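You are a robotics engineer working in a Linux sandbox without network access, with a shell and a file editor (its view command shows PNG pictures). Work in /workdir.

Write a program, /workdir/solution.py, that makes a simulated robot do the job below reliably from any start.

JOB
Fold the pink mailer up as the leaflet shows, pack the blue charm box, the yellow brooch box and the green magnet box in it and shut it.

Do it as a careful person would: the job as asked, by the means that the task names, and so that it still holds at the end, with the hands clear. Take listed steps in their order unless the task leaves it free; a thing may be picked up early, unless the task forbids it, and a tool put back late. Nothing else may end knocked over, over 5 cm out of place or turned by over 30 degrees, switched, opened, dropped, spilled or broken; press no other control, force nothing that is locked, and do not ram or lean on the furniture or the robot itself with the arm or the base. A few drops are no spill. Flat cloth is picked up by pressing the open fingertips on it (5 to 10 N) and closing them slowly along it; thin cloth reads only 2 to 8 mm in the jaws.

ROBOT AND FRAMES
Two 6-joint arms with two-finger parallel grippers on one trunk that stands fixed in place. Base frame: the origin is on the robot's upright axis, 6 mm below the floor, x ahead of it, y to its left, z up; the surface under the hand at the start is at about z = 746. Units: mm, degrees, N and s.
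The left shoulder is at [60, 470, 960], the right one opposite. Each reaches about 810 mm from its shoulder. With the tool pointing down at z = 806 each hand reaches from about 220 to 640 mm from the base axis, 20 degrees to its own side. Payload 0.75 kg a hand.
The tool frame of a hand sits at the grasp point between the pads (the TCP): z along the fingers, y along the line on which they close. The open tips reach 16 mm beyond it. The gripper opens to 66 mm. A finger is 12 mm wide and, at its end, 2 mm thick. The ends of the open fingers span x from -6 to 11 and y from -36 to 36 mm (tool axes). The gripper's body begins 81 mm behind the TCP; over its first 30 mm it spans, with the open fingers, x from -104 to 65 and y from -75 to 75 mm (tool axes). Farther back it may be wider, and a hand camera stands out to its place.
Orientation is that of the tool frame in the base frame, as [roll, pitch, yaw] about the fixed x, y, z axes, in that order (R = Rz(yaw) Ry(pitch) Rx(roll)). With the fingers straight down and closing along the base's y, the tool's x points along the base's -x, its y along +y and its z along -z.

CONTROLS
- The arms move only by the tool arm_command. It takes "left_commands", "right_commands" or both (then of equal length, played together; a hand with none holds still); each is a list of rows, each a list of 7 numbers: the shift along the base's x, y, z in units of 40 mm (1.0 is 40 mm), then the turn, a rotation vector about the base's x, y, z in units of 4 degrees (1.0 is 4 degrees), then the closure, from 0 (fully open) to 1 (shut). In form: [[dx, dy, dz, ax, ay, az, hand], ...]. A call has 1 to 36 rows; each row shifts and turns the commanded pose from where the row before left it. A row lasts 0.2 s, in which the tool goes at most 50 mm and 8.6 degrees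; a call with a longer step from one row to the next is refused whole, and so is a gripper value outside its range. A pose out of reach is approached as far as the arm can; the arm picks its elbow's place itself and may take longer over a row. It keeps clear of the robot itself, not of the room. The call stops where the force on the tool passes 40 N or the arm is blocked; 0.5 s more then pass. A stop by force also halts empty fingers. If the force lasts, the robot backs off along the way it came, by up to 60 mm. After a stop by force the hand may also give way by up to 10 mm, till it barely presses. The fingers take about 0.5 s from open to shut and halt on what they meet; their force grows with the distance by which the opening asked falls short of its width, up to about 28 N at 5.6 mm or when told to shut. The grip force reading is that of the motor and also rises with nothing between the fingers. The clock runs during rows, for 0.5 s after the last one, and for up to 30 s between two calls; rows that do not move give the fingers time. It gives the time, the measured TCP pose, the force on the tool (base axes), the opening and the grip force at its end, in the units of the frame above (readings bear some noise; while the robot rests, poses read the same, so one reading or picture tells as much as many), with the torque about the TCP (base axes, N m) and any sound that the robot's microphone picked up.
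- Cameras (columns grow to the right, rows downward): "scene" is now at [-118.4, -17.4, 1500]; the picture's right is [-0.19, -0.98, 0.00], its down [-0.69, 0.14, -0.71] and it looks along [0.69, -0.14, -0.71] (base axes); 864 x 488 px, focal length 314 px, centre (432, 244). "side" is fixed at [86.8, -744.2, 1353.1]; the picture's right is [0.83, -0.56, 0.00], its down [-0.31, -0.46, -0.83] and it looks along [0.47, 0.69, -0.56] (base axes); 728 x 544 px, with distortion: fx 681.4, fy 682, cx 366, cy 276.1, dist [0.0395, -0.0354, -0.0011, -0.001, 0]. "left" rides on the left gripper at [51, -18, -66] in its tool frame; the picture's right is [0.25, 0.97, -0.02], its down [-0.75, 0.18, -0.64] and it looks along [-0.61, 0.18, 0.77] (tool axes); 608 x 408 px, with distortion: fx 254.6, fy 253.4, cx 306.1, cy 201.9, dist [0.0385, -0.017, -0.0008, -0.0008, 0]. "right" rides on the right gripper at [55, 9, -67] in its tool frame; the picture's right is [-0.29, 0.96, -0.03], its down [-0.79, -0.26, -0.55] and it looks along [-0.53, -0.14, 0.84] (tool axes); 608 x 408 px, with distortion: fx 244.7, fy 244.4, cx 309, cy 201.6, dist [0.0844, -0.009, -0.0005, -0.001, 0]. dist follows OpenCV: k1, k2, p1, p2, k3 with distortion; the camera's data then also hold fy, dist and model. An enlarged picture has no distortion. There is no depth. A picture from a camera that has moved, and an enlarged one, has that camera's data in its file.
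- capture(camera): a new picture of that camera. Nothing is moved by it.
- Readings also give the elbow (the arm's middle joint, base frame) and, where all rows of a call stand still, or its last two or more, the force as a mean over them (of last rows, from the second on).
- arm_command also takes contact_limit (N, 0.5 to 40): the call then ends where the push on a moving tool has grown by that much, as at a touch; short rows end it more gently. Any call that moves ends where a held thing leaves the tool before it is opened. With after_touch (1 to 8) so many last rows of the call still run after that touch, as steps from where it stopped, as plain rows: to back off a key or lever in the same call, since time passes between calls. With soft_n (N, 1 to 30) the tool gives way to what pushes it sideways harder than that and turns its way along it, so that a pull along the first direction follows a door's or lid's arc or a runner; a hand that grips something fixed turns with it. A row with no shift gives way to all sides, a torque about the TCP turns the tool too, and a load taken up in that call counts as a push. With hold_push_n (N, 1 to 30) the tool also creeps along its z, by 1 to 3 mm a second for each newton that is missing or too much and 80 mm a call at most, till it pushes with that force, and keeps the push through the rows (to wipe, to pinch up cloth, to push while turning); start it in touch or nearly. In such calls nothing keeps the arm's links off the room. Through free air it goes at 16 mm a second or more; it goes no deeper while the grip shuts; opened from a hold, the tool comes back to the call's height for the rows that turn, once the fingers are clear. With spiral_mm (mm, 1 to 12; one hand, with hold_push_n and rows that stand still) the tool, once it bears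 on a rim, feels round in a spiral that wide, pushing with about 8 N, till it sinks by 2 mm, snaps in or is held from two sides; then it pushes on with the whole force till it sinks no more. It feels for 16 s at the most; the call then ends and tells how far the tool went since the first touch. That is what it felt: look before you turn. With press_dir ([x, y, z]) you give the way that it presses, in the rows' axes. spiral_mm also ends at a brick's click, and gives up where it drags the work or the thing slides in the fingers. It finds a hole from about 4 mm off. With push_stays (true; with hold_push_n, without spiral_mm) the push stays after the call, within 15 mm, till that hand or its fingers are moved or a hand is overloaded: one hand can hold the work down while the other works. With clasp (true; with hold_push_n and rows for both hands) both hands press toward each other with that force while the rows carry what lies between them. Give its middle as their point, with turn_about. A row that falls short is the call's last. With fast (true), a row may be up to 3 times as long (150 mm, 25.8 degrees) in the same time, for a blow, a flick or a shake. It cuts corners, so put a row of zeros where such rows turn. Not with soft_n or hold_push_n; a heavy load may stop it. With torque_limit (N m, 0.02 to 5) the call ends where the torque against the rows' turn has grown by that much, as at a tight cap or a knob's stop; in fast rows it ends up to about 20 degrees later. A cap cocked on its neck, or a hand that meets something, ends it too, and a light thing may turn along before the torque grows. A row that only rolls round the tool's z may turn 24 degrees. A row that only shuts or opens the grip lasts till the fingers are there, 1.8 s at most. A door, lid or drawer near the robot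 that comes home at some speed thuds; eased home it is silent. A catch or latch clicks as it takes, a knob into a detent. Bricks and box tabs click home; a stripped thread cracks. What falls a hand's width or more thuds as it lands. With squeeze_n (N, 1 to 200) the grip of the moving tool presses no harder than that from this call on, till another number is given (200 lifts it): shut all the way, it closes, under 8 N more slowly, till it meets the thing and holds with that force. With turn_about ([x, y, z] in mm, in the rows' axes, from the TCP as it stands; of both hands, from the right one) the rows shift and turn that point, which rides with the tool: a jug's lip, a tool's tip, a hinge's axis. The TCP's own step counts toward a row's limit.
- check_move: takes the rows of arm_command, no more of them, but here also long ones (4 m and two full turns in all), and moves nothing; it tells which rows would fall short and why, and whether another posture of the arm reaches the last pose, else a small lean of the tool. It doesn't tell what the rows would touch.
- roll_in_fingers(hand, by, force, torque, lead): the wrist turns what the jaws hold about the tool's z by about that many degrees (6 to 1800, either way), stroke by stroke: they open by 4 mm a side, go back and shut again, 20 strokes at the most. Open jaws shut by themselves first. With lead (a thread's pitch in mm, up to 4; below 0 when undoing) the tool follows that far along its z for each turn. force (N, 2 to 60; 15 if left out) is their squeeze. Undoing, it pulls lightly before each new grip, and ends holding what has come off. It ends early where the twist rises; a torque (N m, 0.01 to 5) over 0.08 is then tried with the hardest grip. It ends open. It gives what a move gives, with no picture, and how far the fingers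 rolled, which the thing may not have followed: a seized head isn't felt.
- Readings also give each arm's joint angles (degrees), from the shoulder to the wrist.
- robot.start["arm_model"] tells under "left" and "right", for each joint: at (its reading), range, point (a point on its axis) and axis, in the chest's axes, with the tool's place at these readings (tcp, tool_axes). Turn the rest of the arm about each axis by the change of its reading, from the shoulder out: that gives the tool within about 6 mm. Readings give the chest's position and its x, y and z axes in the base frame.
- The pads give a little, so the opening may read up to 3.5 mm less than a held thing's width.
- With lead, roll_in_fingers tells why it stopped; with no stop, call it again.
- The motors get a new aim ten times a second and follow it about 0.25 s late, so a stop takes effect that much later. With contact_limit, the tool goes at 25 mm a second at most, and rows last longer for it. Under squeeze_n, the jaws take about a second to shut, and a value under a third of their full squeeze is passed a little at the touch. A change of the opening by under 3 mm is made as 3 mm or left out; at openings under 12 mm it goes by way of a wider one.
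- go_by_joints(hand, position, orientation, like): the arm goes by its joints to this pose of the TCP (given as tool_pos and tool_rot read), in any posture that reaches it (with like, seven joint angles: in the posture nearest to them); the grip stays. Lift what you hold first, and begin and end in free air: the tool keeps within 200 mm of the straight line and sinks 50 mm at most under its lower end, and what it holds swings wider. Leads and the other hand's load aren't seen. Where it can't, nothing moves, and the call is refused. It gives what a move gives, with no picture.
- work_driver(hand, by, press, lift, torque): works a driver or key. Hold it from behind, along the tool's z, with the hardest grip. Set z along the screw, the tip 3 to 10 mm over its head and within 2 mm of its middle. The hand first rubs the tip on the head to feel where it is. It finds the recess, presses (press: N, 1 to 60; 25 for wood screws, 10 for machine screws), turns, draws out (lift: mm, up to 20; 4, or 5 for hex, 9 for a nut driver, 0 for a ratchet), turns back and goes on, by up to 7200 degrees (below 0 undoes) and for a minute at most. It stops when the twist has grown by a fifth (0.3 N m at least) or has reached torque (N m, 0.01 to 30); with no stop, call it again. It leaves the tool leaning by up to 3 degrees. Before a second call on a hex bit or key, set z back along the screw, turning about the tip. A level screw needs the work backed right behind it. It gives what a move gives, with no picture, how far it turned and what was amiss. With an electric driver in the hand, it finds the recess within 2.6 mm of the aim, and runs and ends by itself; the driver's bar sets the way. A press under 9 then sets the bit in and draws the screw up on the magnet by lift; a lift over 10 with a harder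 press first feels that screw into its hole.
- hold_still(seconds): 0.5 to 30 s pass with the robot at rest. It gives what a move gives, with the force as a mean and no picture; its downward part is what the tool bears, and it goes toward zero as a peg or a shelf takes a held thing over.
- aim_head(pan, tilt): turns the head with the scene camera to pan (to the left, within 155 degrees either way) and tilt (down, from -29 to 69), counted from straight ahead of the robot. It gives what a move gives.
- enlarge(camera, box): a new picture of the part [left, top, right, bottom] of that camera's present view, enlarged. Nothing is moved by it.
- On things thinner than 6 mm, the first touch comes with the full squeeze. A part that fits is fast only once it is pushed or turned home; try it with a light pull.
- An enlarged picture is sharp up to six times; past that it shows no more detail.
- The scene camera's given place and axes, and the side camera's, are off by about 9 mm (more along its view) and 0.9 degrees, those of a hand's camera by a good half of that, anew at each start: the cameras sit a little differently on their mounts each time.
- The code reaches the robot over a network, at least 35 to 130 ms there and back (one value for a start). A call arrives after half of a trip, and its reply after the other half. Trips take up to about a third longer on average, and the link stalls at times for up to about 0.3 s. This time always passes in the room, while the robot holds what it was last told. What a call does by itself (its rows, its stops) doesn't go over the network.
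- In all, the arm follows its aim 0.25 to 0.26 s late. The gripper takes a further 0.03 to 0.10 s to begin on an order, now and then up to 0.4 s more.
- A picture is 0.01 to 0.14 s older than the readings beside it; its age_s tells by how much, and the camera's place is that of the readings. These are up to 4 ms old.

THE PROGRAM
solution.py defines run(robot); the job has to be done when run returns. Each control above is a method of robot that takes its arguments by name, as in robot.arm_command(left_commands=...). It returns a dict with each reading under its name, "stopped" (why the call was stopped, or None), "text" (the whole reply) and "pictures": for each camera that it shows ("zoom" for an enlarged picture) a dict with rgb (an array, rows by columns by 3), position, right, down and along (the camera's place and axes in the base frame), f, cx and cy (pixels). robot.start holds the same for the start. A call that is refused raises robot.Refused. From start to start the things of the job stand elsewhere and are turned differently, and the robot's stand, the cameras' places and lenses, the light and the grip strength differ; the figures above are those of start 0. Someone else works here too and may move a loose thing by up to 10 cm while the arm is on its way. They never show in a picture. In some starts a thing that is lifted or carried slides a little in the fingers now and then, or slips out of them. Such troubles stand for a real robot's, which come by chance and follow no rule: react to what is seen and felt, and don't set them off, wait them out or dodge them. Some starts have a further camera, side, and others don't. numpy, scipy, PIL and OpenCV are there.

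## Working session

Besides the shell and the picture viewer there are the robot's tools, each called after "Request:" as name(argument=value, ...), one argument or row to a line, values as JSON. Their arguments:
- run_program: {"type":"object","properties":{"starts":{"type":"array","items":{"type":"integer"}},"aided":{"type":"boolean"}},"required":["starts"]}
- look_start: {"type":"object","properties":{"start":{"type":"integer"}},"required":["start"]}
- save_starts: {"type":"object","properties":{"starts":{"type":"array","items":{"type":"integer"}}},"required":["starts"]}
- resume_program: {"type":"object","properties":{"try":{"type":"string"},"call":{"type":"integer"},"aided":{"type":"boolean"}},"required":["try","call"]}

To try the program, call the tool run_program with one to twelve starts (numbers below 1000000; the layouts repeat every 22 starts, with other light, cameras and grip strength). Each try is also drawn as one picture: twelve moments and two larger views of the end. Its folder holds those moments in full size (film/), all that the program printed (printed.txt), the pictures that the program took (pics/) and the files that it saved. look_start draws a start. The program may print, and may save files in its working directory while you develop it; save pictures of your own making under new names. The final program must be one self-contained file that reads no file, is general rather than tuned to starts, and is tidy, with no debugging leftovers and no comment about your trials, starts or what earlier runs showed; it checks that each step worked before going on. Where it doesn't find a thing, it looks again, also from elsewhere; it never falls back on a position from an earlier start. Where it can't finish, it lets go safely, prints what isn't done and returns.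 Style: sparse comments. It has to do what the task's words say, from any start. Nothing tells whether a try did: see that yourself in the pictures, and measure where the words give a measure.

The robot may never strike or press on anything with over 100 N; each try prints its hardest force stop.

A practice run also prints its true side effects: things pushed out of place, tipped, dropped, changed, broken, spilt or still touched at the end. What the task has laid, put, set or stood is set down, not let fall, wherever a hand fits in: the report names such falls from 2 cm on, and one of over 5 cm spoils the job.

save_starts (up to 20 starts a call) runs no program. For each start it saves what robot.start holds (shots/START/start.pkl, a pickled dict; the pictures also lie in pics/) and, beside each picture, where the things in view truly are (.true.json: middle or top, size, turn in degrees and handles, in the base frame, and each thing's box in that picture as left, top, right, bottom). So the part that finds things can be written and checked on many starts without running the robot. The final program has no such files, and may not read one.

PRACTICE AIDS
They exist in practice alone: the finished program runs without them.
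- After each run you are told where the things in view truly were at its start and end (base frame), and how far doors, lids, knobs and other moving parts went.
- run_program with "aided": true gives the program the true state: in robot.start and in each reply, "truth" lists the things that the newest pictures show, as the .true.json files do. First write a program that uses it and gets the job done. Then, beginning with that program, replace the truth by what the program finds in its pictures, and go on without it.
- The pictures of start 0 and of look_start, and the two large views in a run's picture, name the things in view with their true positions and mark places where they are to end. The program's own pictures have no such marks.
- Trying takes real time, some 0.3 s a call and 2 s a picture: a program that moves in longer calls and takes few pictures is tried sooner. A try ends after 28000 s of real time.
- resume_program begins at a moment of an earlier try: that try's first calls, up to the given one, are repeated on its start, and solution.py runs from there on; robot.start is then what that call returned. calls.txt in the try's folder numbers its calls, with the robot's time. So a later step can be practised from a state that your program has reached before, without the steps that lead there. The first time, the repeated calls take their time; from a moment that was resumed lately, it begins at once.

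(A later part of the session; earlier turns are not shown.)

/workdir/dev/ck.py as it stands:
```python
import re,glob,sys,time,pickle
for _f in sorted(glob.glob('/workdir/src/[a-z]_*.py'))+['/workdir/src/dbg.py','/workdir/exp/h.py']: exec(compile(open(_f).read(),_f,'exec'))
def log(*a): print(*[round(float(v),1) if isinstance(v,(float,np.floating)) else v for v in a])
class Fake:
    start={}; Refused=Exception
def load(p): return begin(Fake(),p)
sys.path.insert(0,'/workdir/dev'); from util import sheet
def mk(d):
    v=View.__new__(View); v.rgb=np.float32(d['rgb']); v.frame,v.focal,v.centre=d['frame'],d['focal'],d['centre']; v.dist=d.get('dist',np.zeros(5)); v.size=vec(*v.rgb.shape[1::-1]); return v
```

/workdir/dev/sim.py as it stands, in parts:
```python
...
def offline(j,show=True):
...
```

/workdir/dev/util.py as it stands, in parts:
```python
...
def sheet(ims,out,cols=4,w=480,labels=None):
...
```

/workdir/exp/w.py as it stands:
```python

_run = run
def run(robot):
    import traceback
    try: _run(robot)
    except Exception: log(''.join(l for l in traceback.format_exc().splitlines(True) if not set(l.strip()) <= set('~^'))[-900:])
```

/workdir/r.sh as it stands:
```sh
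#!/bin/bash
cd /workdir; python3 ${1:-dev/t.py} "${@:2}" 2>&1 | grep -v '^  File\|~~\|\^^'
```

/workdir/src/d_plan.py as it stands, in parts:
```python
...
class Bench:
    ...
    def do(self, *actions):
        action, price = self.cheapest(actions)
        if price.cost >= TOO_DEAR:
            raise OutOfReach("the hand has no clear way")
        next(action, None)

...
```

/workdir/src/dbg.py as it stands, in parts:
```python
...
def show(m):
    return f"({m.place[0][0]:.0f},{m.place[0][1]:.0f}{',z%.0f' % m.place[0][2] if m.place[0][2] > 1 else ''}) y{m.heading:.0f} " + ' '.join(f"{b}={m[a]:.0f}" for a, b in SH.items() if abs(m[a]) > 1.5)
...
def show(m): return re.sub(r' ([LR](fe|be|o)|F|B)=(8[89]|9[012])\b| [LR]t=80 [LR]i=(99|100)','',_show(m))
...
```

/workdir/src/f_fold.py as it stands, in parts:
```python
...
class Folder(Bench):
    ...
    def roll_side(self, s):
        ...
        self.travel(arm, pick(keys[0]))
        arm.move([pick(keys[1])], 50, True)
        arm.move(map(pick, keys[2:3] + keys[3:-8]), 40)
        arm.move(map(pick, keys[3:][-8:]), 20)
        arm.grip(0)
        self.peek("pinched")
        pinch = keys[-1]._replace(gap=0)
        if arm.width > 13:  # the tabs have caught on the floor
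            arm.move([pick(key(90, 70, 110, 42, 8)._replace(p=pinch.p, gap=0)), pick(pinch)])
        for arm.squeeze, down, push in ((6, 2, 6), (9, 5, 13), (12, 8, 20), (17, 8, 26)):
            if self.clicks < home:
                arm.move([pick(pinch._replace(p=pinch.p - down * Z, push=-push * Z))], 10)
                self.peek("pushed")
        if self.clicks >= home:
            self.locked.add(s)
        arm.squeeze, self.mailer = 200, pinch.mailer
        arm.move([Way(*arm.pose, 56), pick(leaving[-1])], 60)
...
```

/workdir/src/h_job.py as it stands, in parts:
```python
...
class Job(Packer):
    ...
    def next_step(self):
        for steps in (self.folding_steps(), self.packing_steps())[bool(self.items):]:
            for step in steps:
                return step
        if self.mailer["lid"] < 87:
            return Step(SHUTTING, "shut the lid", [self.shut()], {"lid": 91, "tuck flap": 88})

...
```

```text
truly, at the end (base frame, mm): pink mailer middle [378.0, -245.0, 732.0], turned -103.0 degrees; blue charm box middle [340.0, 68.0, 744.0], turned -77.0 degrees; pink mailer inside top [382.0, -246.0, 734.0], turned -103.0 degrees; yellow brooch box middle [398.0, 66.0, 744.0], turned 100.0 degrees; green magnet box middle [471.0, 61.0, 744.0], turned 107.0 degrees; pink mailer right inner wall middle [360.0, -323.0, 766.0], turned to 85.1 degrees (shut 90.0, open 0.0); pink mailer right outer wall middle [357.0, -337.0, 764.0], turned to 89.3 degrees (shut 90.0, open 0.0); pink mailer right wall top middle [358.0, -334.0, 796.0], turned to 82.1 degrees (shut 90.0, open 0.0); pink mailer left inner wall middle [421.0, -56.0, 732.0], turned to 0.4 degrees (shut 90.0, open 0.0); pink mailer right back ear middle [391.0, -340.0, 764.0], turned to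 90.4 degrees (shut 90.0, open 0.0); pink mailer left wall top middle [413.0, -89.0, 732.0], turned to -0.4 degrees (shut 90.0, open 0.0); pink mailer right front ear middle [327.0, -326.0, 763.0], turned to 89.8 degrees (shut 90.0, open 0.0); pink mailer left outer wall middle [405.0, -123.0, 732.0], turned to 0.0 degrees (shut 90.0, open 0.0); pink mailer left front ear middle [342.0, -120.0, 762.0], turned to -12.6 degrees (shut 90.0, open 0.0); pink mailer back wall middle [435.0, -258.0, 764.0], turned to 86.3 degrees (shut 90.0, open 0.0); pink mailer front wall middle [322.0, -233.0, 763.0], turned to 88.5 degrees (shut 90.0, open 0.0)
truly, parts that move: pink mailer front wall turns from 90 (shut) to 0 (open) degrees: 0 at the start, -0.1 to 148.4 on the way, 88.5 at the end; pink mailer right front ear turns from 90 (shut) to 0 (open) degrees: -0 at the start, -27.8 to 151.1 on the way, 89.8 at the end; pink mailer right outer wall turns from 90 (shut) to 0 (open) degrees: -0 at the start, -0 to 90.5 on the way, 89.3 at the end; pink mailer left front ear turns from 90 (shut) to 0 (open) degrees: -0 at the start, -27.8 to -0 on the way, -12.6 at the end; pink mailer back wall turns from 90 (shut) to 0 (open) degrees: -0 at the start, -0.2 to 92 on the way, 86.3 at the end; pink mailer left outer wall turns from 90 (shut) to 0 (open) degrees: -0 at the start, -11 to 2.4 on the way, 0 at the end; pink mailer right wall top turns from 90 (shut) to 0 (open) degrees: 0 at the start, -0.5 to 97.5 on the way, 82.1 at the end; pink mailer right back ear turns from 90 (shut) to 0 (open) degrees: 0 at the start, -57.6 to 155.4 on the way, 90.4 at the end
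Setback: the right arm was stopped in row 6 (right hand): the force on the tool passed its limit at 40 N (the readings are from after the stop); the commanded pose is now the measured one

start 85: the program ran to its end; ended at 959 s after 364 calls; force stops 1, the hardest at 44 N; side effects: mailer right side is still touched; mailer right inner is still touched; mailer left inner is still touched; picture: runs/097_start85/film.png
truly, at the start (base frame, mm): pink mailer middle [397.0, -326.0, 744.0], turned -72.0 degrees; blue charm box middle [296.0, -60.0, 756.0], turned -65.0 degrees; pink mailer inside top [401.0, -325.0, 745.0], turned -72.0 degrees; yellow brooch box middle [458.0, -19.0, 756.0], turned 121.0 degrees; green magnet box middle [372.0, -26.0, 756.0], turned -80.0 degrees; white order tray middle [367.0, -21.0, 748.0], turned -77.0 degrees; pink mailer left inner wall middle [339.0, -141.0, 744.0], turned to 0.0 degrees (shut 90.0, open 0.0); pink mailer right front ear middle [349.0, -462.0, 744.0], turned to -0.0 degrees (shut 90.0, open 0.0); pink mailer right outer wall middle [435.0, -445.0, 744.0], turned to -0.0 degrees (shut 90.0, open 0.0); pink mailer right wall top middle [446.0, -478.0, 744.0], turned to 0.0 degrees (shut 90.0, open 0.0); pink mailer left wall top middle [349.0, -173.0, 744.0], turned to 0.0 degrees (shut 90.0, open 0.0); pink mailer right inner wall middle [456.0, -511.0, 744.0], turned to 0.0 degrees (shut 90.0, open 0.0); pink mailer front wall middle [314.0, -352.0, 744.0], turned to 0.0 degrees (shut 90.0, open 0.0); pink mailer left outer wall middle [359.0, -207.0, 744.0], turned to -0.0 degrees (shut 90.0, open 0.0); pink mailer right back ear middle [515.0, -409.0, 744.0], turned to 0.0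 degrees (shut 90.0, open 0.0); pink mailer left front ear middle [280.0, -242.0, 744.0], turned to -0.0 degrees (shut 90.0, open 0.0)
truly, at the end (base frame, mm): pink mailer middle [360.0, -323.0, 744.0], turned -100.0 degrees; blue charm box middle [296.0, -60.0, 756.0], turned -65.0 degrees; pink mailer inside top [363.0, -324.0, 745.0], turned -100.0 degrees; yellow brooch box middle [458.0, -19.0, 756.0], turned 121.0 degrees; green magnet box middle [372.0, -26.0, 756.0], turned -80.0 degrees; pink mailer right inner wall middle [345.0, -401.0, 777.0], turned to 76.0 degrees (shut 90.0, open 0.0); pink mailer right outer wall middle [343.0, -416.0, 775.0], turned to 89.0 degrees (shut 90.0, open 0.0); pink mailer left inner wall middle [394.0, -132.0, 744.0], turned to 0.3 degrees (shut 90.0, open 0.0); pink mailer right wall top middle [343.0, -413.0, 807.0], turned to 88.6 degrees (shut 90.0, open 0.0); pink mailer right back ear middle [374.0, -418.0, 774.0], turned to 89.5 degrees (shut 90.0, open 0.0); pink mailer right front ear middle [312.0, -406.0, 774.0], turned to 89.4 degrees (shut 90.0, open 0.0); pink mailer left wall top middle [388.0, -166.0, 744.0], turned to -0.3 degrees (shut 90.0, open 0.0); pink mailer left outer wall middle [382.0, -200.0, 744.0], turned to 0.0 degrees (shut 90.0, open 0.0); pink mailer back wall middle [415.0, -334.0, 775.0], turned to 89.8 degrees (shut 90.0, open 0.0); pink mailer left front ear middle [318.0, -200.0, 774.0], turned to -14.0 degrees (shut 90.0, open 0.0); pink mailer front wall middle [303.0, -313.0, 775.0], turned to 88.9 degrees (shut 90.0, open 0.0)
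truly, parts that move: pink mailer left inner wall turns from 90 (shut) to 0 (open) degrees: 0 at the start, 0 to 3.5 on the way, 0.3 at the end; pink mailer right front ear turns from 90 (shut) to 0 (open) degrees: -0 at the start, -30.4 to 150.6 on the way, 89.4 at the end; pink mailer right outer wall turns from 90 (shut) to 0 (open) degrees: -0 at the start, -0 to 90.4 on the way, 89 at the end; pink mailer right wall top turns from 90 (shut) to 0 (open) degrees: 0 at the start, -0.1 to 99 on the way, 88.6 at the end; pink mailer left wall top turns from 90 (shut) to 0 (open) degrees: 0 at the start, -0.4 to 2.3 on the way, -0.3 at the end; pink mailer right inner wall turns from 90 (shut) to 0 (open) degrees: 0 at the start, -0.2 to 76 on the way, 76 at the end; pink mailer front wall turns from 90 (shut) to 0 (open) degrees: 0 at the start, -0.1 to 149.1 on the way, 88.9 at the end; pink mailer left outer wall turns from 90 (shut) to 0 (open) degrees: -0 at the start, -5.6 to 2.7 on the way, 0 at the end
Setback: the right arm was stopped in row 4 (right hand): the force on the tool passed its limit at 44 N (the readings are from after the stop); the commanded pose is now the measured one

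start 89: the program ran to its end; ended at 849 s after 318 calls; force stops 0; side effects: mailer right side is still touched; mailer right inner is still touched; mailer left inner is still touched; picture: runs/097_start89/film.png
truly, at the start (base frame, mm): pink mailer middle [328.0, -200.0, 740.0], turned -97.0 degrees; blue charm box middle [357.0, 235.0, 751.0], turned 132.0 degrees; pink mailer inside top [332.0, -200.0, 741.0], turned -97.0 degrees; yellow brooch box middle [285.0, 113.0, 751.0], turned 52.0 degrees; green magnet box middle [322.0, 180.0, 751.0], turned 125.0 degrees; pink mailer left outer wall middle [343.0, -76.0, 740.0], turned to -0.0 degrees (shut 90.0, open 0.0); pink mailer left wall top middle [347.0, -41.0, 740.0], turned to 0.0 degrees (shut 90.0, open 0.0); pink mailer left front ear middle [255.0, -75.0, 740.0], turned to -0.0 degrees (shut 90.0, open 0.0); pink mailer left back ear middle [428.0, -96.0, 740.0], turned to 0.0 degrees (shut 90.0, open 0.0); pink mailer front wall middle [241.0, -189.0, 740.0], turned to 0.0 degrees (shut 90.0, open 0.0); pink mailer back wall middle [415.0, -210.0, 740.0], turned to -0.0 degrees (shut 90.0, open 0.0); pink mailer left inner wall middle [351.0, -7.0, 740.0], turned to 0.0 degrees (shut 90.0, open 0.0); white order tray middle [328.0, 162.0, 744.0], turned 147.0 degrees; pink mailer left lid wing middle [514.0, -116.0, 740.0], turned to 0.0 degrees (shut 90.0, open 0.0); pink mailer right outer wall middle [313.0, -324.0, 740.0], turned to -0.0 degrees (shut 90.0, open 0.0); pink mailer lid middle [501.0, -221.0, 740.0], turned to -0.0 degrees (shut 90.0, open 0.0)
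truly, at the end (base frame, mm): pink mailer middle [377.0, -235.0, 740.0], turned -98.0 degrees; blue charm box middle [361.0, 248.0, 751.0], turned 134.0 degrees; pink mailer inside top [381.0, -235.0, 741.0], turned -98.0 degrees; yellow brooch box middle [294.0, 123.0, 751.0], turned 55.0 degrees; green magnet box middle [328.0, 192.0, 751.0], turned 127.0 degrees; pink mailer right inner wall middle [367.0, -314.0, 774.0], turned to 89.1 degrees (shut 90.0, open 0.0); pink mailer right outer wall middle [365.0, -327.0, 771.0], turned to 90.2 degrees (shut 90.0, open 0.0); pink mailer left inner wall middle [403.0, -43.0, 740.0], turned to 2.5 degrees (shut 90.0, open 0.0); pink mailer right wall top middle [365.0, -324.0, 803.0], turned to 78.5 degrees (shut 90.0, open 0.0); pink mailer right back ear middle [397.0, -327.0, 770.0], turned to 91.8 degrees (shut 90.0, open 0.0); pink mailer left wall top middle [399.0, -76.0, 740.0], turned to -2.7 degrees (shut 90.0, open 0.0); pink mailer right front ear middle [335.0, -320.0, 769.0], turned to 89.7 degrees (shut 90.0, open 0.0); pink mailer left outer wall middle [394.0, -111.0, 740.0], turned to 0.2 degrees (shut 90.0, open 0.0); pink mailer back wall middle [434.0, -243.0, 771.0], turned to 89.3 degrees (shut 90.0, open 0.0); pink mailer left front ear middle [324.0, -115.0, 770.0], turned to -31.6 degrees (shut 90.0, open 0.0); pink mailer front wall middle [322.0, -227.0, 771.0], turned to 91.2 degrees (shut 90.0, open 0.0)
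truly, parts that move: pink mailer left outer wall turns from 90 (shut) to 0 (open) degrees: -0 at the start, -8.9 to 2.3 on the way, 0.2 at the end; pink mailer left wall top turns from 90 (shut) to 0 (open) degrees: 0 at the start, -2.7 to 1.5 on the way, -2.7 at the end; pink mailer left front ear turns from 90 (shut) to 0 (open) degrees: -0 at the start, -60 to 1.4 on the way, -31.6 at the end; pink mailer left back ear turns from 90 (shut) to 0 (open) degrees: 0 at the start, -74.1 to 1.4 on the way, -42.1 at the end; pink mailer front wall turns from 90 (shut) to 0 (open) degrees: 0 at the start, -2.2 to 156.9 on the way, 91.2 at the end; pink mailer back wall turns from 90 (shut) to 0 (open) degrees: -0 at the start, -0.6 to 91.1 on the way, 89.3 at the end; pink mailer left inner wall turns from 90 (shut) to 0 (open) degrees: 0 at the start, 0 to 7.6 on the way, 2.5 at the end; pink mailer left lid wing turns from 90 (shut) to 0 (open) degrees: 0 at the start, 0 to 1.2 on the way, 1.2 at the end

start 90: the program ran to its end; ended at 1618 s after 623 calls; force stops 0; side effects: none; picture: runs/097_start90/film.png
truly, at the start (base frame, mm): pink mailer middle [372.0, -267.0, 734.0], turned -108.0 degrees; blue charm box middle [302.0, 51.0, 745.0], turned 89.0 degrees; pink mailer inside top [376.0, -268.0, 735.0], turned -108.0 degrees; yellow brooch box middle [371.0, 60.0, 745.0], turned 106.0 degrees; green magnet box middle [230.0, 27.0, 745.0], turned -87.0 degrees; white order tray middle [299.0, 47.0, 738.0], turned -89.0 degrees; pink mailer left inner wall middle [431.0, -82.0, 734.0], turned to 0.0 degrees (shut 90.0, open 0.0); apple doll arm middle [432.0, 223.0, 755.0], turned -87.0 degrees; pink mailer back wall middle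 [456.0, -293.0, 734.0], turned to -0.0 degrees (shut 90.0, open 0.0); pink mailer left wall top middle [421.0, -114.0, 734.0], turned to 0.0 degrees (shut 90.0, open 0.0); red hat flower middle [512.0, 176.0, 750.0], turned -87.0 degrees; pink mailer left front ear middle [324.0, -131.0, 734.0], turned to -0.0 degrees (shut 90.0, open 0.0); pink mailer right back ear middle [420.0, -402.0, 734.0], turned to 0.0 degrees (shut 90.0, open 0.0); pink mailer right outer wall middle [334.0, -386.0, 734.0], turned to -0.0 degrees (shut 90.0, open 0.0); pink mailer left outer wall middle [410.0, -147.0, 734.0], turned to -0.0 degrees (shut 90.0, open 0.0); pink mailer right wall top middle [324.0, -419.0, 734.0], turned to 0.0 degrees (shut 90.0, open 0.0)
truly, at the end (base frame, mm): pink mailer middle [406.0, -137.0, 734.0], turned 120.0 degrees; blue charm box middle [434.0, -185.0, 745.0], turned 30.0 degrees; pink mailer inside top [403.0, -139.0, 735.0], turned 120.0 degrees; yellow brooch box middle [378.0, -90.0, 745.0], turned -146.0 degrees; green magnet box middle [404.0, -139.0, 745.0], turned -150.0 degrees; round doll plinth middle [480.0, 425.0, 791.0], turned -87.0 degrees; white petticoat middle [503.0, 576.0, 749.0], turned -87.0 degrees; pink doll bodice middle [441.0, 303.0, 759.0], turned -87.0 degrees; doll work board middle [515.0, 426.0, 742.0], turned -87.0 degrees; pink mailer left wall top middle [451.0, -215.0, 797.0], turned to 80.5 degrees (shut 90.0, open 0.0); pink mailer left back ear middle [424.0, -230.0, 763.0], turned to 89.5 degrees (shut 90.0, open 0.0); plain doll arm middle [498.0, 314.0, 751.0], turned -87.0 degrees; pink mailer left outer wall middle [452.0, -218.0, 765.0], turned to 89.6 degrees (shut 90.0, open 0.0); pink mailer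 left lid wing middle [446.0, -209.0, 771.0], turned to 89.1 degrees (shut 90.0, open 0.0); pink mailer left inner wall middle [449.0, -212.0, 767.0], turned to 98.8 degrees (shut 90.0, open 0.0); apple doll arm middle [432.0, 223.0, 755.0], turned -87.0 degrees
truly, parts that move: pink mailer left inner wall turns from 90 (shut) to 0 (open) degrees: 0 at the start, 0 to 111.4 on the way, 98.8 at the end; pink mailer back wall turns from 90 (shut) to 0 (open) degrees: -0 at the start, -0.4 to 92.1 on the way, 90.9 at the end; pink mailer left wall top turns from 90 (shut) to 0 (open) degrees: 0 at the start, -0.4 to 98.7 on the way, 80.5 at the end; pink mailer left front ear turns from 90 (shut) to 0 (open) degrees: -0 at the start, -31.1 to 150.4 on the way, 89.5 at the end; pink mailer right back ear turns from 90 (shut) to 0 (open) degrees: 0 at the start, -77.4 to 155.4 on the way, 89.5 at the end; pink mailer right outer wall turns from 90 (shut) to 0 (open) degrees: -0 at the start, -0.2 to 90.4 on the way, 89.6 at the end; pink mailer left outer wall turns from 90 (shut) to 0 (open) degrees: -0 at the start, -10.6 to 90.4 on the way, 89.6 at the end; pink mailer right wall top turns from 90 (shut) to 0 (open) degrees: 0 at the start, -0.2 to 98.6 on the way, 94.4 at the end
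The mailer is folded, packed and shut.

start 91: the program ran to its end; ended at 841 s after 312 calls; force stops 1, the hardest at 40 N; side effects: mailer right side is still touched; mailer right inner is still touched; mailer left inner is still touched; picture: runs/097_start91/film.png
truly, at the start (base frame, mm): pink mailer middle [404.0, -231.0, 735.0], turned -104.0 degrees; blue charm box middle [519.0, 41.0, 746.0], turned -116.0 degrees; pink mailer inside top [408.0, -232.0, 736.0], turned -104.0 degrees; yellow brooch box middle [358.0, 82.0, 746.0], turned -101.0 degrees; green magnet box middle [436.0, 68.0, 746.0], turned 82.0 degrees; pink mailer right outer wall middle [374.0, -352.0, 735.0], turned to -0.0 degrees (shut 90.0, open 0.0); pink mailer right back ear middle [460.0, -363.0, 735.0], turned to 0.0 degrees (shut 90.0, open 0.0); pink mailer right wall top middle [365.0, -386.0, 735.0], turned to 0.0 degrees (shut 90.0, open 0.0); pink mailer right inner wall middle [357.0, -420.0, 735.0], turned to 0.0 degrees (shut 90.0, open 0.0); pink mailer right front ear middle [292.0, -322.0, 735.0], turned to -0.0 degrees (shut 90.0, open 0.0); pink mailer back wall middle [489.0, -252.0, 735.0], turned to -0.0 degrees (shut 90.0, open 0.0); pink mailer right lid wing middle [548.0, -375.0, 735.0], turned to 0.0 degrees (shut 90.0, open 0.0); pink mailer front wall middle [319.0, -210.0, 735.0], turned to 0.0 degrees (shut 90.0, open 0.0); pink mailer lid middle [573.0, -273.0, 735.0], turned to -0.0 degrees (shut 90.0, open 0.0); pink mailer left back ear middle [515.0, -140.0, 735.0], turned to 0.0 degrees (shut 90.0, open 0.0); pink mailer left outer wall middle [434.0, -110.0, 735.0], turned to -0.0 degrees (shut 90.0, open 0.0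)
truly, at the end (base frame, mm): pink mailer middle [406.0, -228.0, 735.0], turned -102.0 degrees; blue charm box middle [518.0, 43.0, 746.0], turned -116.0 degrees; pink mailer inside top [410.0, -229.0, 736.0], turned -102.0 degrees; yellow brooch box middle [359.0, 85.0, 746.0], turned -102.0 degrees; green magnet box middle [436.0, 70.0, 746.0], turned 81.0 degrees; pink mailer right inner wall middle [390.0, -306.0, 769.0], turned to 91.7 degrees (shut 90.0, open 0.0); pink mailer right outer wall middle [387.0, -319.0, 766.0], turned to 90.4 degrees (shut 90.0, open 0.0); pink mailer left inner wall middle [445.0, -38.0, 735.0], turned to 0.4 degrees (shut 90.0, open 0.0); pink mailer right wall top middle [388.0, -315.0, 798.0], turned to 76.7 degrees (shut 90.0, open 0.0); pink mailer right back ear middle [419.0, -322.0, 765.0], turned to 91.5 degrees (shut 90.0, open 0.0); pink mailer left wall top middle [438.0, -71.0, 735.0], turned to -0.3 degrees (shut 90.0, open 0.0); pink mailer right front ear middle [356.0, -309.0, 766.0], turned to 90.1 degrees (shut 90.0, open 0.0); pink mailer left outer wall middle [431.0, -105.0, 735.0], turned to 0.0 degrees (shut 90.0, open 0.0); pink mailer left front ear middle [367.0, -103.0, 765.0], turned to -12.2 degrees (shut 90.0, open 0.0); pink mailer back wall middle [462.0, -239.0, 766.0], turned to 89.4 degrees (shut 90.0, open 0.0); white order tray middle [440.0, 61.0, 739.0], turned 78.0 degrees
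truly, parts that move: pink mailer right outer wall turns from 90 (shut) to 0 (open) degrees: -0 at the start, -0.5 to 90.4 on the way, 90.4 at the end; pink mailer right back ear turns from 90 (shut) to 0 (open) degrees: 0 at the start, -76.1 to 154.6 on the way, 91.5 at the end; pink mailer right wall top turns from 90 (shut) to 0 (open) degrees: 0 at the start, -0.4 to 99 on the way, 76.7 at the end; pink mailer right inner wall turns from 90 (shut) to 0 (open) degrees: 0 at the start, -0.1 to 91.7 on the way, 91.7 at the end; pink mailer right front ear turns from 90 (shut) to 0 (open) degrees: -0 at the start, -27.7 to 151.6 on the way, 90.1 at the end; pink mailer back wall turns from 90 (shut) to 0 (open) degrees: -0 at the start, -0.3 to 91.7 on the way, 89.4 at the end; pink mailer right lid wing turns from 90 (shut) to 0 (open) degrees: 0 at the start, -8.8 to 39.4 on the way, 0.7 at the end; pink mailer front wall turns from 90 (shut) to 0 (open) degrees: 0 at the start, 0 to 147.9 on the way, 88.2 at the end
Setback: the right arm was stopped in row 7 (right hand): the force on the tool passed its limit at 40 N (the readings are from after the stop); the commanded pose is now the measured one
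```

```bash
cd /workdir; tail -qn2 runs/097_start{75,77,84,85,89,91}/log.txt | cut -c1-150 | sort | uniq -c; grep -A14 -m1 '> shut' runs/097_start80/log.txt | cut -c1-130; grep -B3 -m1 '> shut' runs/097_start80/log.txt | cut -c1-130; grep -h 'felt\|  width' runs/097_*/log.txt | awk '/felt/{printf "%s:",$2} /width/{printf "%.1f ",$2-$3}'; echo; grep -h -B1 '52 N' runs/097_start84/log.txt | cut -c1-150;  grep -B2 'force on' runs/097_start84/log.txt | cut -c1-120
```

```text
      6 
      6 TypeError: Folder.roll_side.<locals>.key() missing 1 required positional argument: 'slack'
> shut the lid
  place shutting 3.07 [ 436.1 -210.4    0. ] -150.0
> shut the lid
   hold 15.57 [-2  6 22] [-1.5  2.4 -2.4]
  c580 1541s/2455 (436,-209) y-150 lid=-49 tuck=59 Lw=91 Rw=87 ag 0.87 0.78
> shut the lid
  c592 1591s/2557 (438,-209) y-149 lid=53 tuck=45 Lw=103 Rw=87
> shut the lid
  c604 1637s/2648 (435,-212) y-151 lid=53 tuck=47 Lw=104 Rw=87
> shut the lid
  c616 1683s/2734 (429,-217) y-154 lid=53 tuck=47 Lw=105 Rw=87
> shut the lid
  c628 1728s/2817 (426,-220) y-157 lid=53 tuck=47 Lw=105 Rw=87
> shut the lid
  c640 1773s/2906 (421,-223) y-160 lid=53 tuck=47 Lw=105 Rw=87
   width 39.8 40.66 [-2.  -2.5 -5. ]
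   boxes [ 3 50  0 41] [ 1  0  0 41] [  5 -51   5  41]
  c572 1522s/2432 (436,-210) y-150 lid=-49 tuck=60 Lw=90 Rw=89
> shut the lid
1.12:-0.7 -2.61:-0.6 0.58:-0.9 -2.74:-0.9 0.7:-0.9 -2.79:-0.8 0.59:-1.2 0.26:-1.2 0.84:-1.2 -0.14:-1.4 1.09:-1.4 0.05:-1.2 -0.22:0.2 0.83:-1.1 2.49:-1.0 1.9:-1.2 2.13:-0.9 2.49:-0.9 2.71:-1.0 2.57:-1.0 0.64:-1.3 0.39:-1.4 0.76:-1.3 
TROUBLE the right arm was stopped in row 6 (right hand): the force on the tool passed its limit at 40 N (the readings are from after the stop); the co
   ! 95 ['stopped in row 1 (right hand): the force on the tool passed its limit at 52 N (the readings are from after the stop); the comman
      gripped 0.14 7.5 [0.6 1.4] -44.8 [-44.3   3.1] 10.5 [1.8, -6.3, 20.0]
      gripped 0.16 2.52 [1.  0.8] -64.42 [-64.6   2.8] 10.7 [2.1, -3.4, 29.3]
   ! 91 ['stopped in row 6 (right hand): the force on the tool passed its limit at 40 N (the readings are from after the
--
   ! 92 ['stopped in row 8 (right hand): the held thing left the tool; the commanded pose is now the measured one']
   stop [-0.6, 0.8, 3.3] [-1.5, 1.3, 4.1]
TROUBLE the right arm was stopped in row 6 (right hand): the force on the tool passed its limit at 40 N (the readings ar
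   ! 95 ['stopped in row 1 (right hand): the force on the tool passed its limit at 52 N (the readings are from after the
```

```bash
cd /workdir && sed -i 's/key(90, 70, 110, 42, 8)\._replace/key(90, 70, 110, 42, 8, 0)._replace/' src/f_fold.py && ls runs/097_start80/film | tr '\n' ' '; sed -n '580,594p' runs/097_start80/calls.txt | tr '\n' ';'; cat > dev/t.py <<'P'
from ck import *
import ck,sim
d='/workdir/runs/097_start80/'
F=sorted(glob.glob(d+'film/*'))
V=[v['rgb'] for n in (580,592) for v in pickle.load(open(d+f'v{n}.pkl','rb'))['views']]
sheet(V+F[-3:-1],'/tmp/a.png',3,480)
j=load('097_start80/c580'); sim.offline(j,False); j.do(*j.next_step().actions)
for s in (73,74,76,82,90):
    L=open(f'/workdir/runs/097_start{s}/log.txt').read(); c=re.findall(r'  (c\d+) ',L)[-2]; j=load(f'097_start{s}/{c}'); j.approach=j.travel; print(s,show(j.mailer),L.count('> shut')); j.do(*j.next_step().actions)
P
./r.sh
```

```text
00_0s.png 01_58s.png 02_104s.png 03_173s.png 04_274s.png 05_436s.png 06_620s.png 07_860s.png 08_1064s.png 09_1309s.png 10_1532s.png 11_1831s.png 580 1541.2 s enlarge;581 1543.1 s hold_still;582 1550.0 s arm_command;583 1551.7 s arm_command;584 1557.9 s arm_command;585 1564.2 s arm_command;586 1569.5 s arm_command;587 1571.5 s arm_command;588 1582.2 s hold_still;589 1585.0 s arm_command;590 1591.3 s arm_command;591 1591.4 s enlarge;592 1591.5 s enlarge;593 1594.3 s hold_still;594 1599.3 s arm_command;   plan r 44@-120 44@-120:36 60@-127 73@-129 48@-123 25@-97 23@-30 21@-81
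73 (403,-149) y-165 lid=-48 tuck=70 Lw=90 Rw=87 3
   plan r 42@-142 59@-147 73@-149 47@-144:35 22@-121 19@-37 17@-102
74 (397,-199) y179 lid=-52 tuck=62 Lw=89 Rw=88 2
   plan r 44@-151 60@-158 73@-160 48@-153:27 25@-128 21@-77:198[27/37 mount(423,-154,259)] 23@-61 21@-112
76 (398,-200) y180 lid=-50 tuck=61 Lw=88 Rw=88 3
   plan r 44@-151 60@-157 73@-159 48@-153 25@-127 21@-77:192[27/37 mount(423,-155,259)] 23@-60 21@-111
82 (395,-160) y-134 lid=-49 tuck=60 Lw=87 Rw=91 3
   plan r 42@-111 42@-111 59@-116 73@-118 47@-113 22@-90 19@-6 17@-71
90 (429,-141) y-150 lid=-50 tuck=61 Lw=90 Rw=88 3
   plan r 46@-115 46@-115:44[2/37 fing(318,-227,149)] 62@-122 74@-124 50@-117 29@-91 28@-36 26@-77
```

View /tmp/a.png

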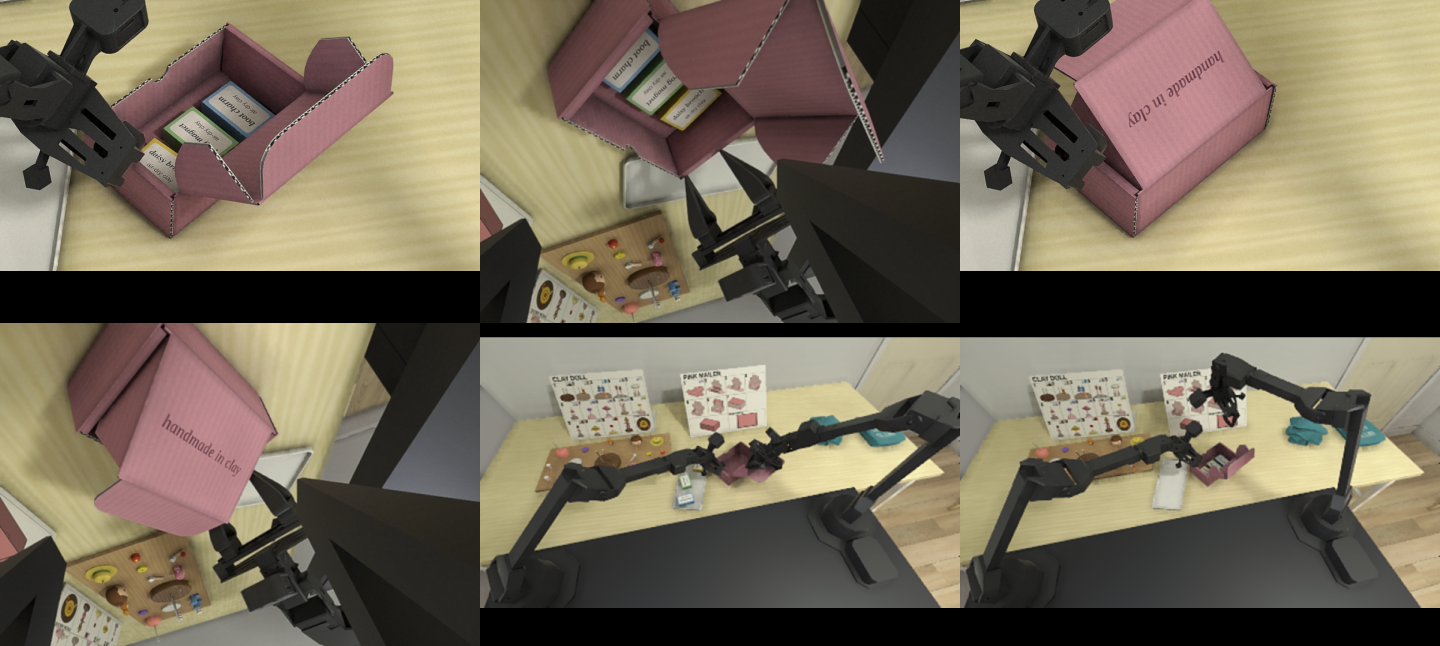

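```bash
cd /workdir && ls && wc -l src/* && cat b.sh tidy.sh && cat exp/h.py | head -120
```

```text
__pycache__
b.sh
dev
exp
l.sh
o1.txt
o2.txt
p.sh
pics
r.sh
runs
s.sh
shots
solution.py
src
start0
tidy.sh
watchdog.txt
   330 src/a_arm.py
   324 src/b_vis.py
    95 src/c_box.py
   227 src/d_plan.py
    78 src/dbg.py
   143 src/e_see.py
   395 src/f_fold.py
   189 src/g_pack.py
   348 src/h_job.py
    28 src/kin0.py
    16 src/vis0.py
  2173 total
#!/bin/bash
cd /workdir; cat src/[a-z]_*.py src/dbg.py "$@" exp/w.py > solution.py; python3 -m py_compile solution.py
#!/bin/bash
cd /workdir; python3 - <<'P'
import glob,re
s='\n\n\n'.join(open(f).read().strip('\n') for f in sorted(glob.glob('src/[a-z]_*.py')))+'\n'
s=''.join(l for l in s.splitlines(True) if not re.match(r'\s*(log\w*\(|self\.peek\(|if VERB|self\.debug|LAST\[)',l))
open('solution.py','w').write(s); compile(s,'s','exec')
print(len(s.splitlines()),'lines; longest',max(map(len,s.splitlines())),re.findall(r'\blog_|[^.]\blog\(|peek|VERB|CHUNK|debug|LAST|truth',s))
P
PEEK = False
class Aided(Job):
    M0 = None
    def true_state(s):
        T = s.robot.T; m = T['pink mailer']
        yaw = s.mailer.heading + wrap(m['yaw'] + 90 - s.mailer.heading, 180); Q = rz(yaw)
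        if s.M0 is None: s.M0 = vec(*m['centre'][:2], 0) - s.mailer.place[0]; log('M0', s.M0)
        def pitch(n, sign):
            a = vec(*T[n]['axis']) @ Q * (1 if 'left' in n else -1); return wrap(bearing(sign * a[2], a[0]) - 90) + 90
        for wall, part, sign in (('front wall', 'front ear', -1), ('back wall', 'back ear', 1), ('lid', 'lid wing', 1)):
            for n in ('left ' + part, 'right ' + part):
                if 'axis' in T.get(n, {}) and T[n]['n'] > T.get(wall, {'n': -9})['n'] + 2:
                    T[wall] = dict(n=T[n]['n'], now=pitch(n, sign) - (T['back wall']['now'] if wall == 'lid' else 0))
        return Mailer((vec(*m['centre'][:2], 0) - s.M0, Q), s.mailer.angles | {n: T[n]['now'] for n in SH if n in T and T[n]['n'] > s.robot.n - 3})
    def peek(s, tag, pic=True):
        if not PEEK: return
        shot(s.robot, s.head, s.mailer.place[0] + 60 * Z, tag.replace(' ', '_'), 170) if PEEK == 'head' or not s.side else snap(s.robot, s.side, s.mailer.place[0] + 70 * Z, 200, tag.replace(' ', '_'))
        log(f'{s.robot.t:.0f}s', tag, show(s.true_state()), 't', s.robot.T['pink mailer']['tilt'], 'w', s.right.width, np.int_(s.right.reply['right_force']), 'L', np.int_(s.right.reply['left_force']))
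    def observe(s):
        n0 = s.robot.n
        super().observe()
        if 1:
            sights, before, result, fixed, balls = s.debug; s.debug = None; T = s.robot.T; e = s.mailer; t = s.true_state() if T else e
            pickle.dump(dict(views=[dict(rgb=np.uint8(g.view.rgb), frame=g.view.frame, focal=g.view.focal, centre=g.view.centre) for g in sights], place=t.place, angles=t.angles, est=(e.place, e.angles), before=(before.place, before.angles),
                             result=result, fixed=fixed, balls=balls, tint=s.tint, T=T, M0=s.M0), open(f'v{s.robot.n + getattr(Rec, "base", 0):03d}.pkl', 'wb'))
        d = (e.place[0] - t.place[0])[:2]; ag = [g.agreement(e) for g in sights]
        s.check(show(e) + (f' ag {ag[0]:.2f} {ag[1]:.2f}' if min(ag) < .84 else '') + (f' ERR {d}' if np.abs(d).max() > 2 else '') + ''.join(f' [{SH[n]} is {t[n]:.0f}]' for n in SH if abs(t[n] - e[n]) > 3.5))
    def check(s, text):
        n = s.robot.n + getattr(Rec, 'base', 0)
        with open(f'c{n}.pkl', 'wb') as f: _P(f).dump((n, s))
        log(f'  c{n} {s.robot.t:.0f}s/{time.time() - _T0:.0f}', text)
    def scan(s, y):
        v = super().scan(y); C = s.clutter
        o = v.plan(C.CORNER, C.SHAPE, C.STEP, 0); o[C.map == 0] = [255, 0, 0]; Image.fromarray(np.uint8(o[::-1, ::-1])).save(f'm{s.robot.n:03d}.png')
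        return v
    def box_views(s):
        for v in super().box_views():
            pickle.dump(dict(rgb=np.uint8(v.rgb), frame=v.frame, focal=v.focal, centre=v.centre, dist=v.dist, T=s.robot.T, M0=s.M0), open(f'b{s.robot.n:03d}.pkl', 'wb')); yield v
def new(robot, cls=None):
    robot = Rec(robot); j = (cls or Aided)(robot); P = robot.start['pictures']; j.side = View(P['side']) if 'side' in P else None; return j
def begin(robot, *paths):
    def when(p):
        d, c = p.split('/'); return float(re.search(rf' {c} (\d+)s', open(f'/workdir/runs/{d}/log.txt').read())[1])
    path = min(paths, key=lambda p: abs(when(p) - robot.start['time'])) if paths[1:] else paths[0]
    robot = Rec(robot); o = restore(robot, path)
    if 'packed' not in o.__dict__: o.packed = False; o.clutter.marks = np.uint8(o.clutter.map == 0); o.clutter.eye = o.head.wide.frame[0]
    if 'result' not in o.__dict__: o.result = {}; o.setbacks = Counter()
    if 'locked' not in o.__dict__: o.locked = {s for s in SIDES if o.mailer[SIDES[s] + ' outer wall'] > 80}
    for n, a in o.mailer.angles.items(): robot.T.setdefault(n, dict(now=a, n=-9))
    return o

View.__getstate__ = lambda s: {k: v for k, v in s.__dict__.items() if k != 'rgb'}
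Arm.__getstate__ = lambda s: s.__dict__ | {'reply': {k: v for k, v in s.reply.items() if k != 'pictures'}}
```

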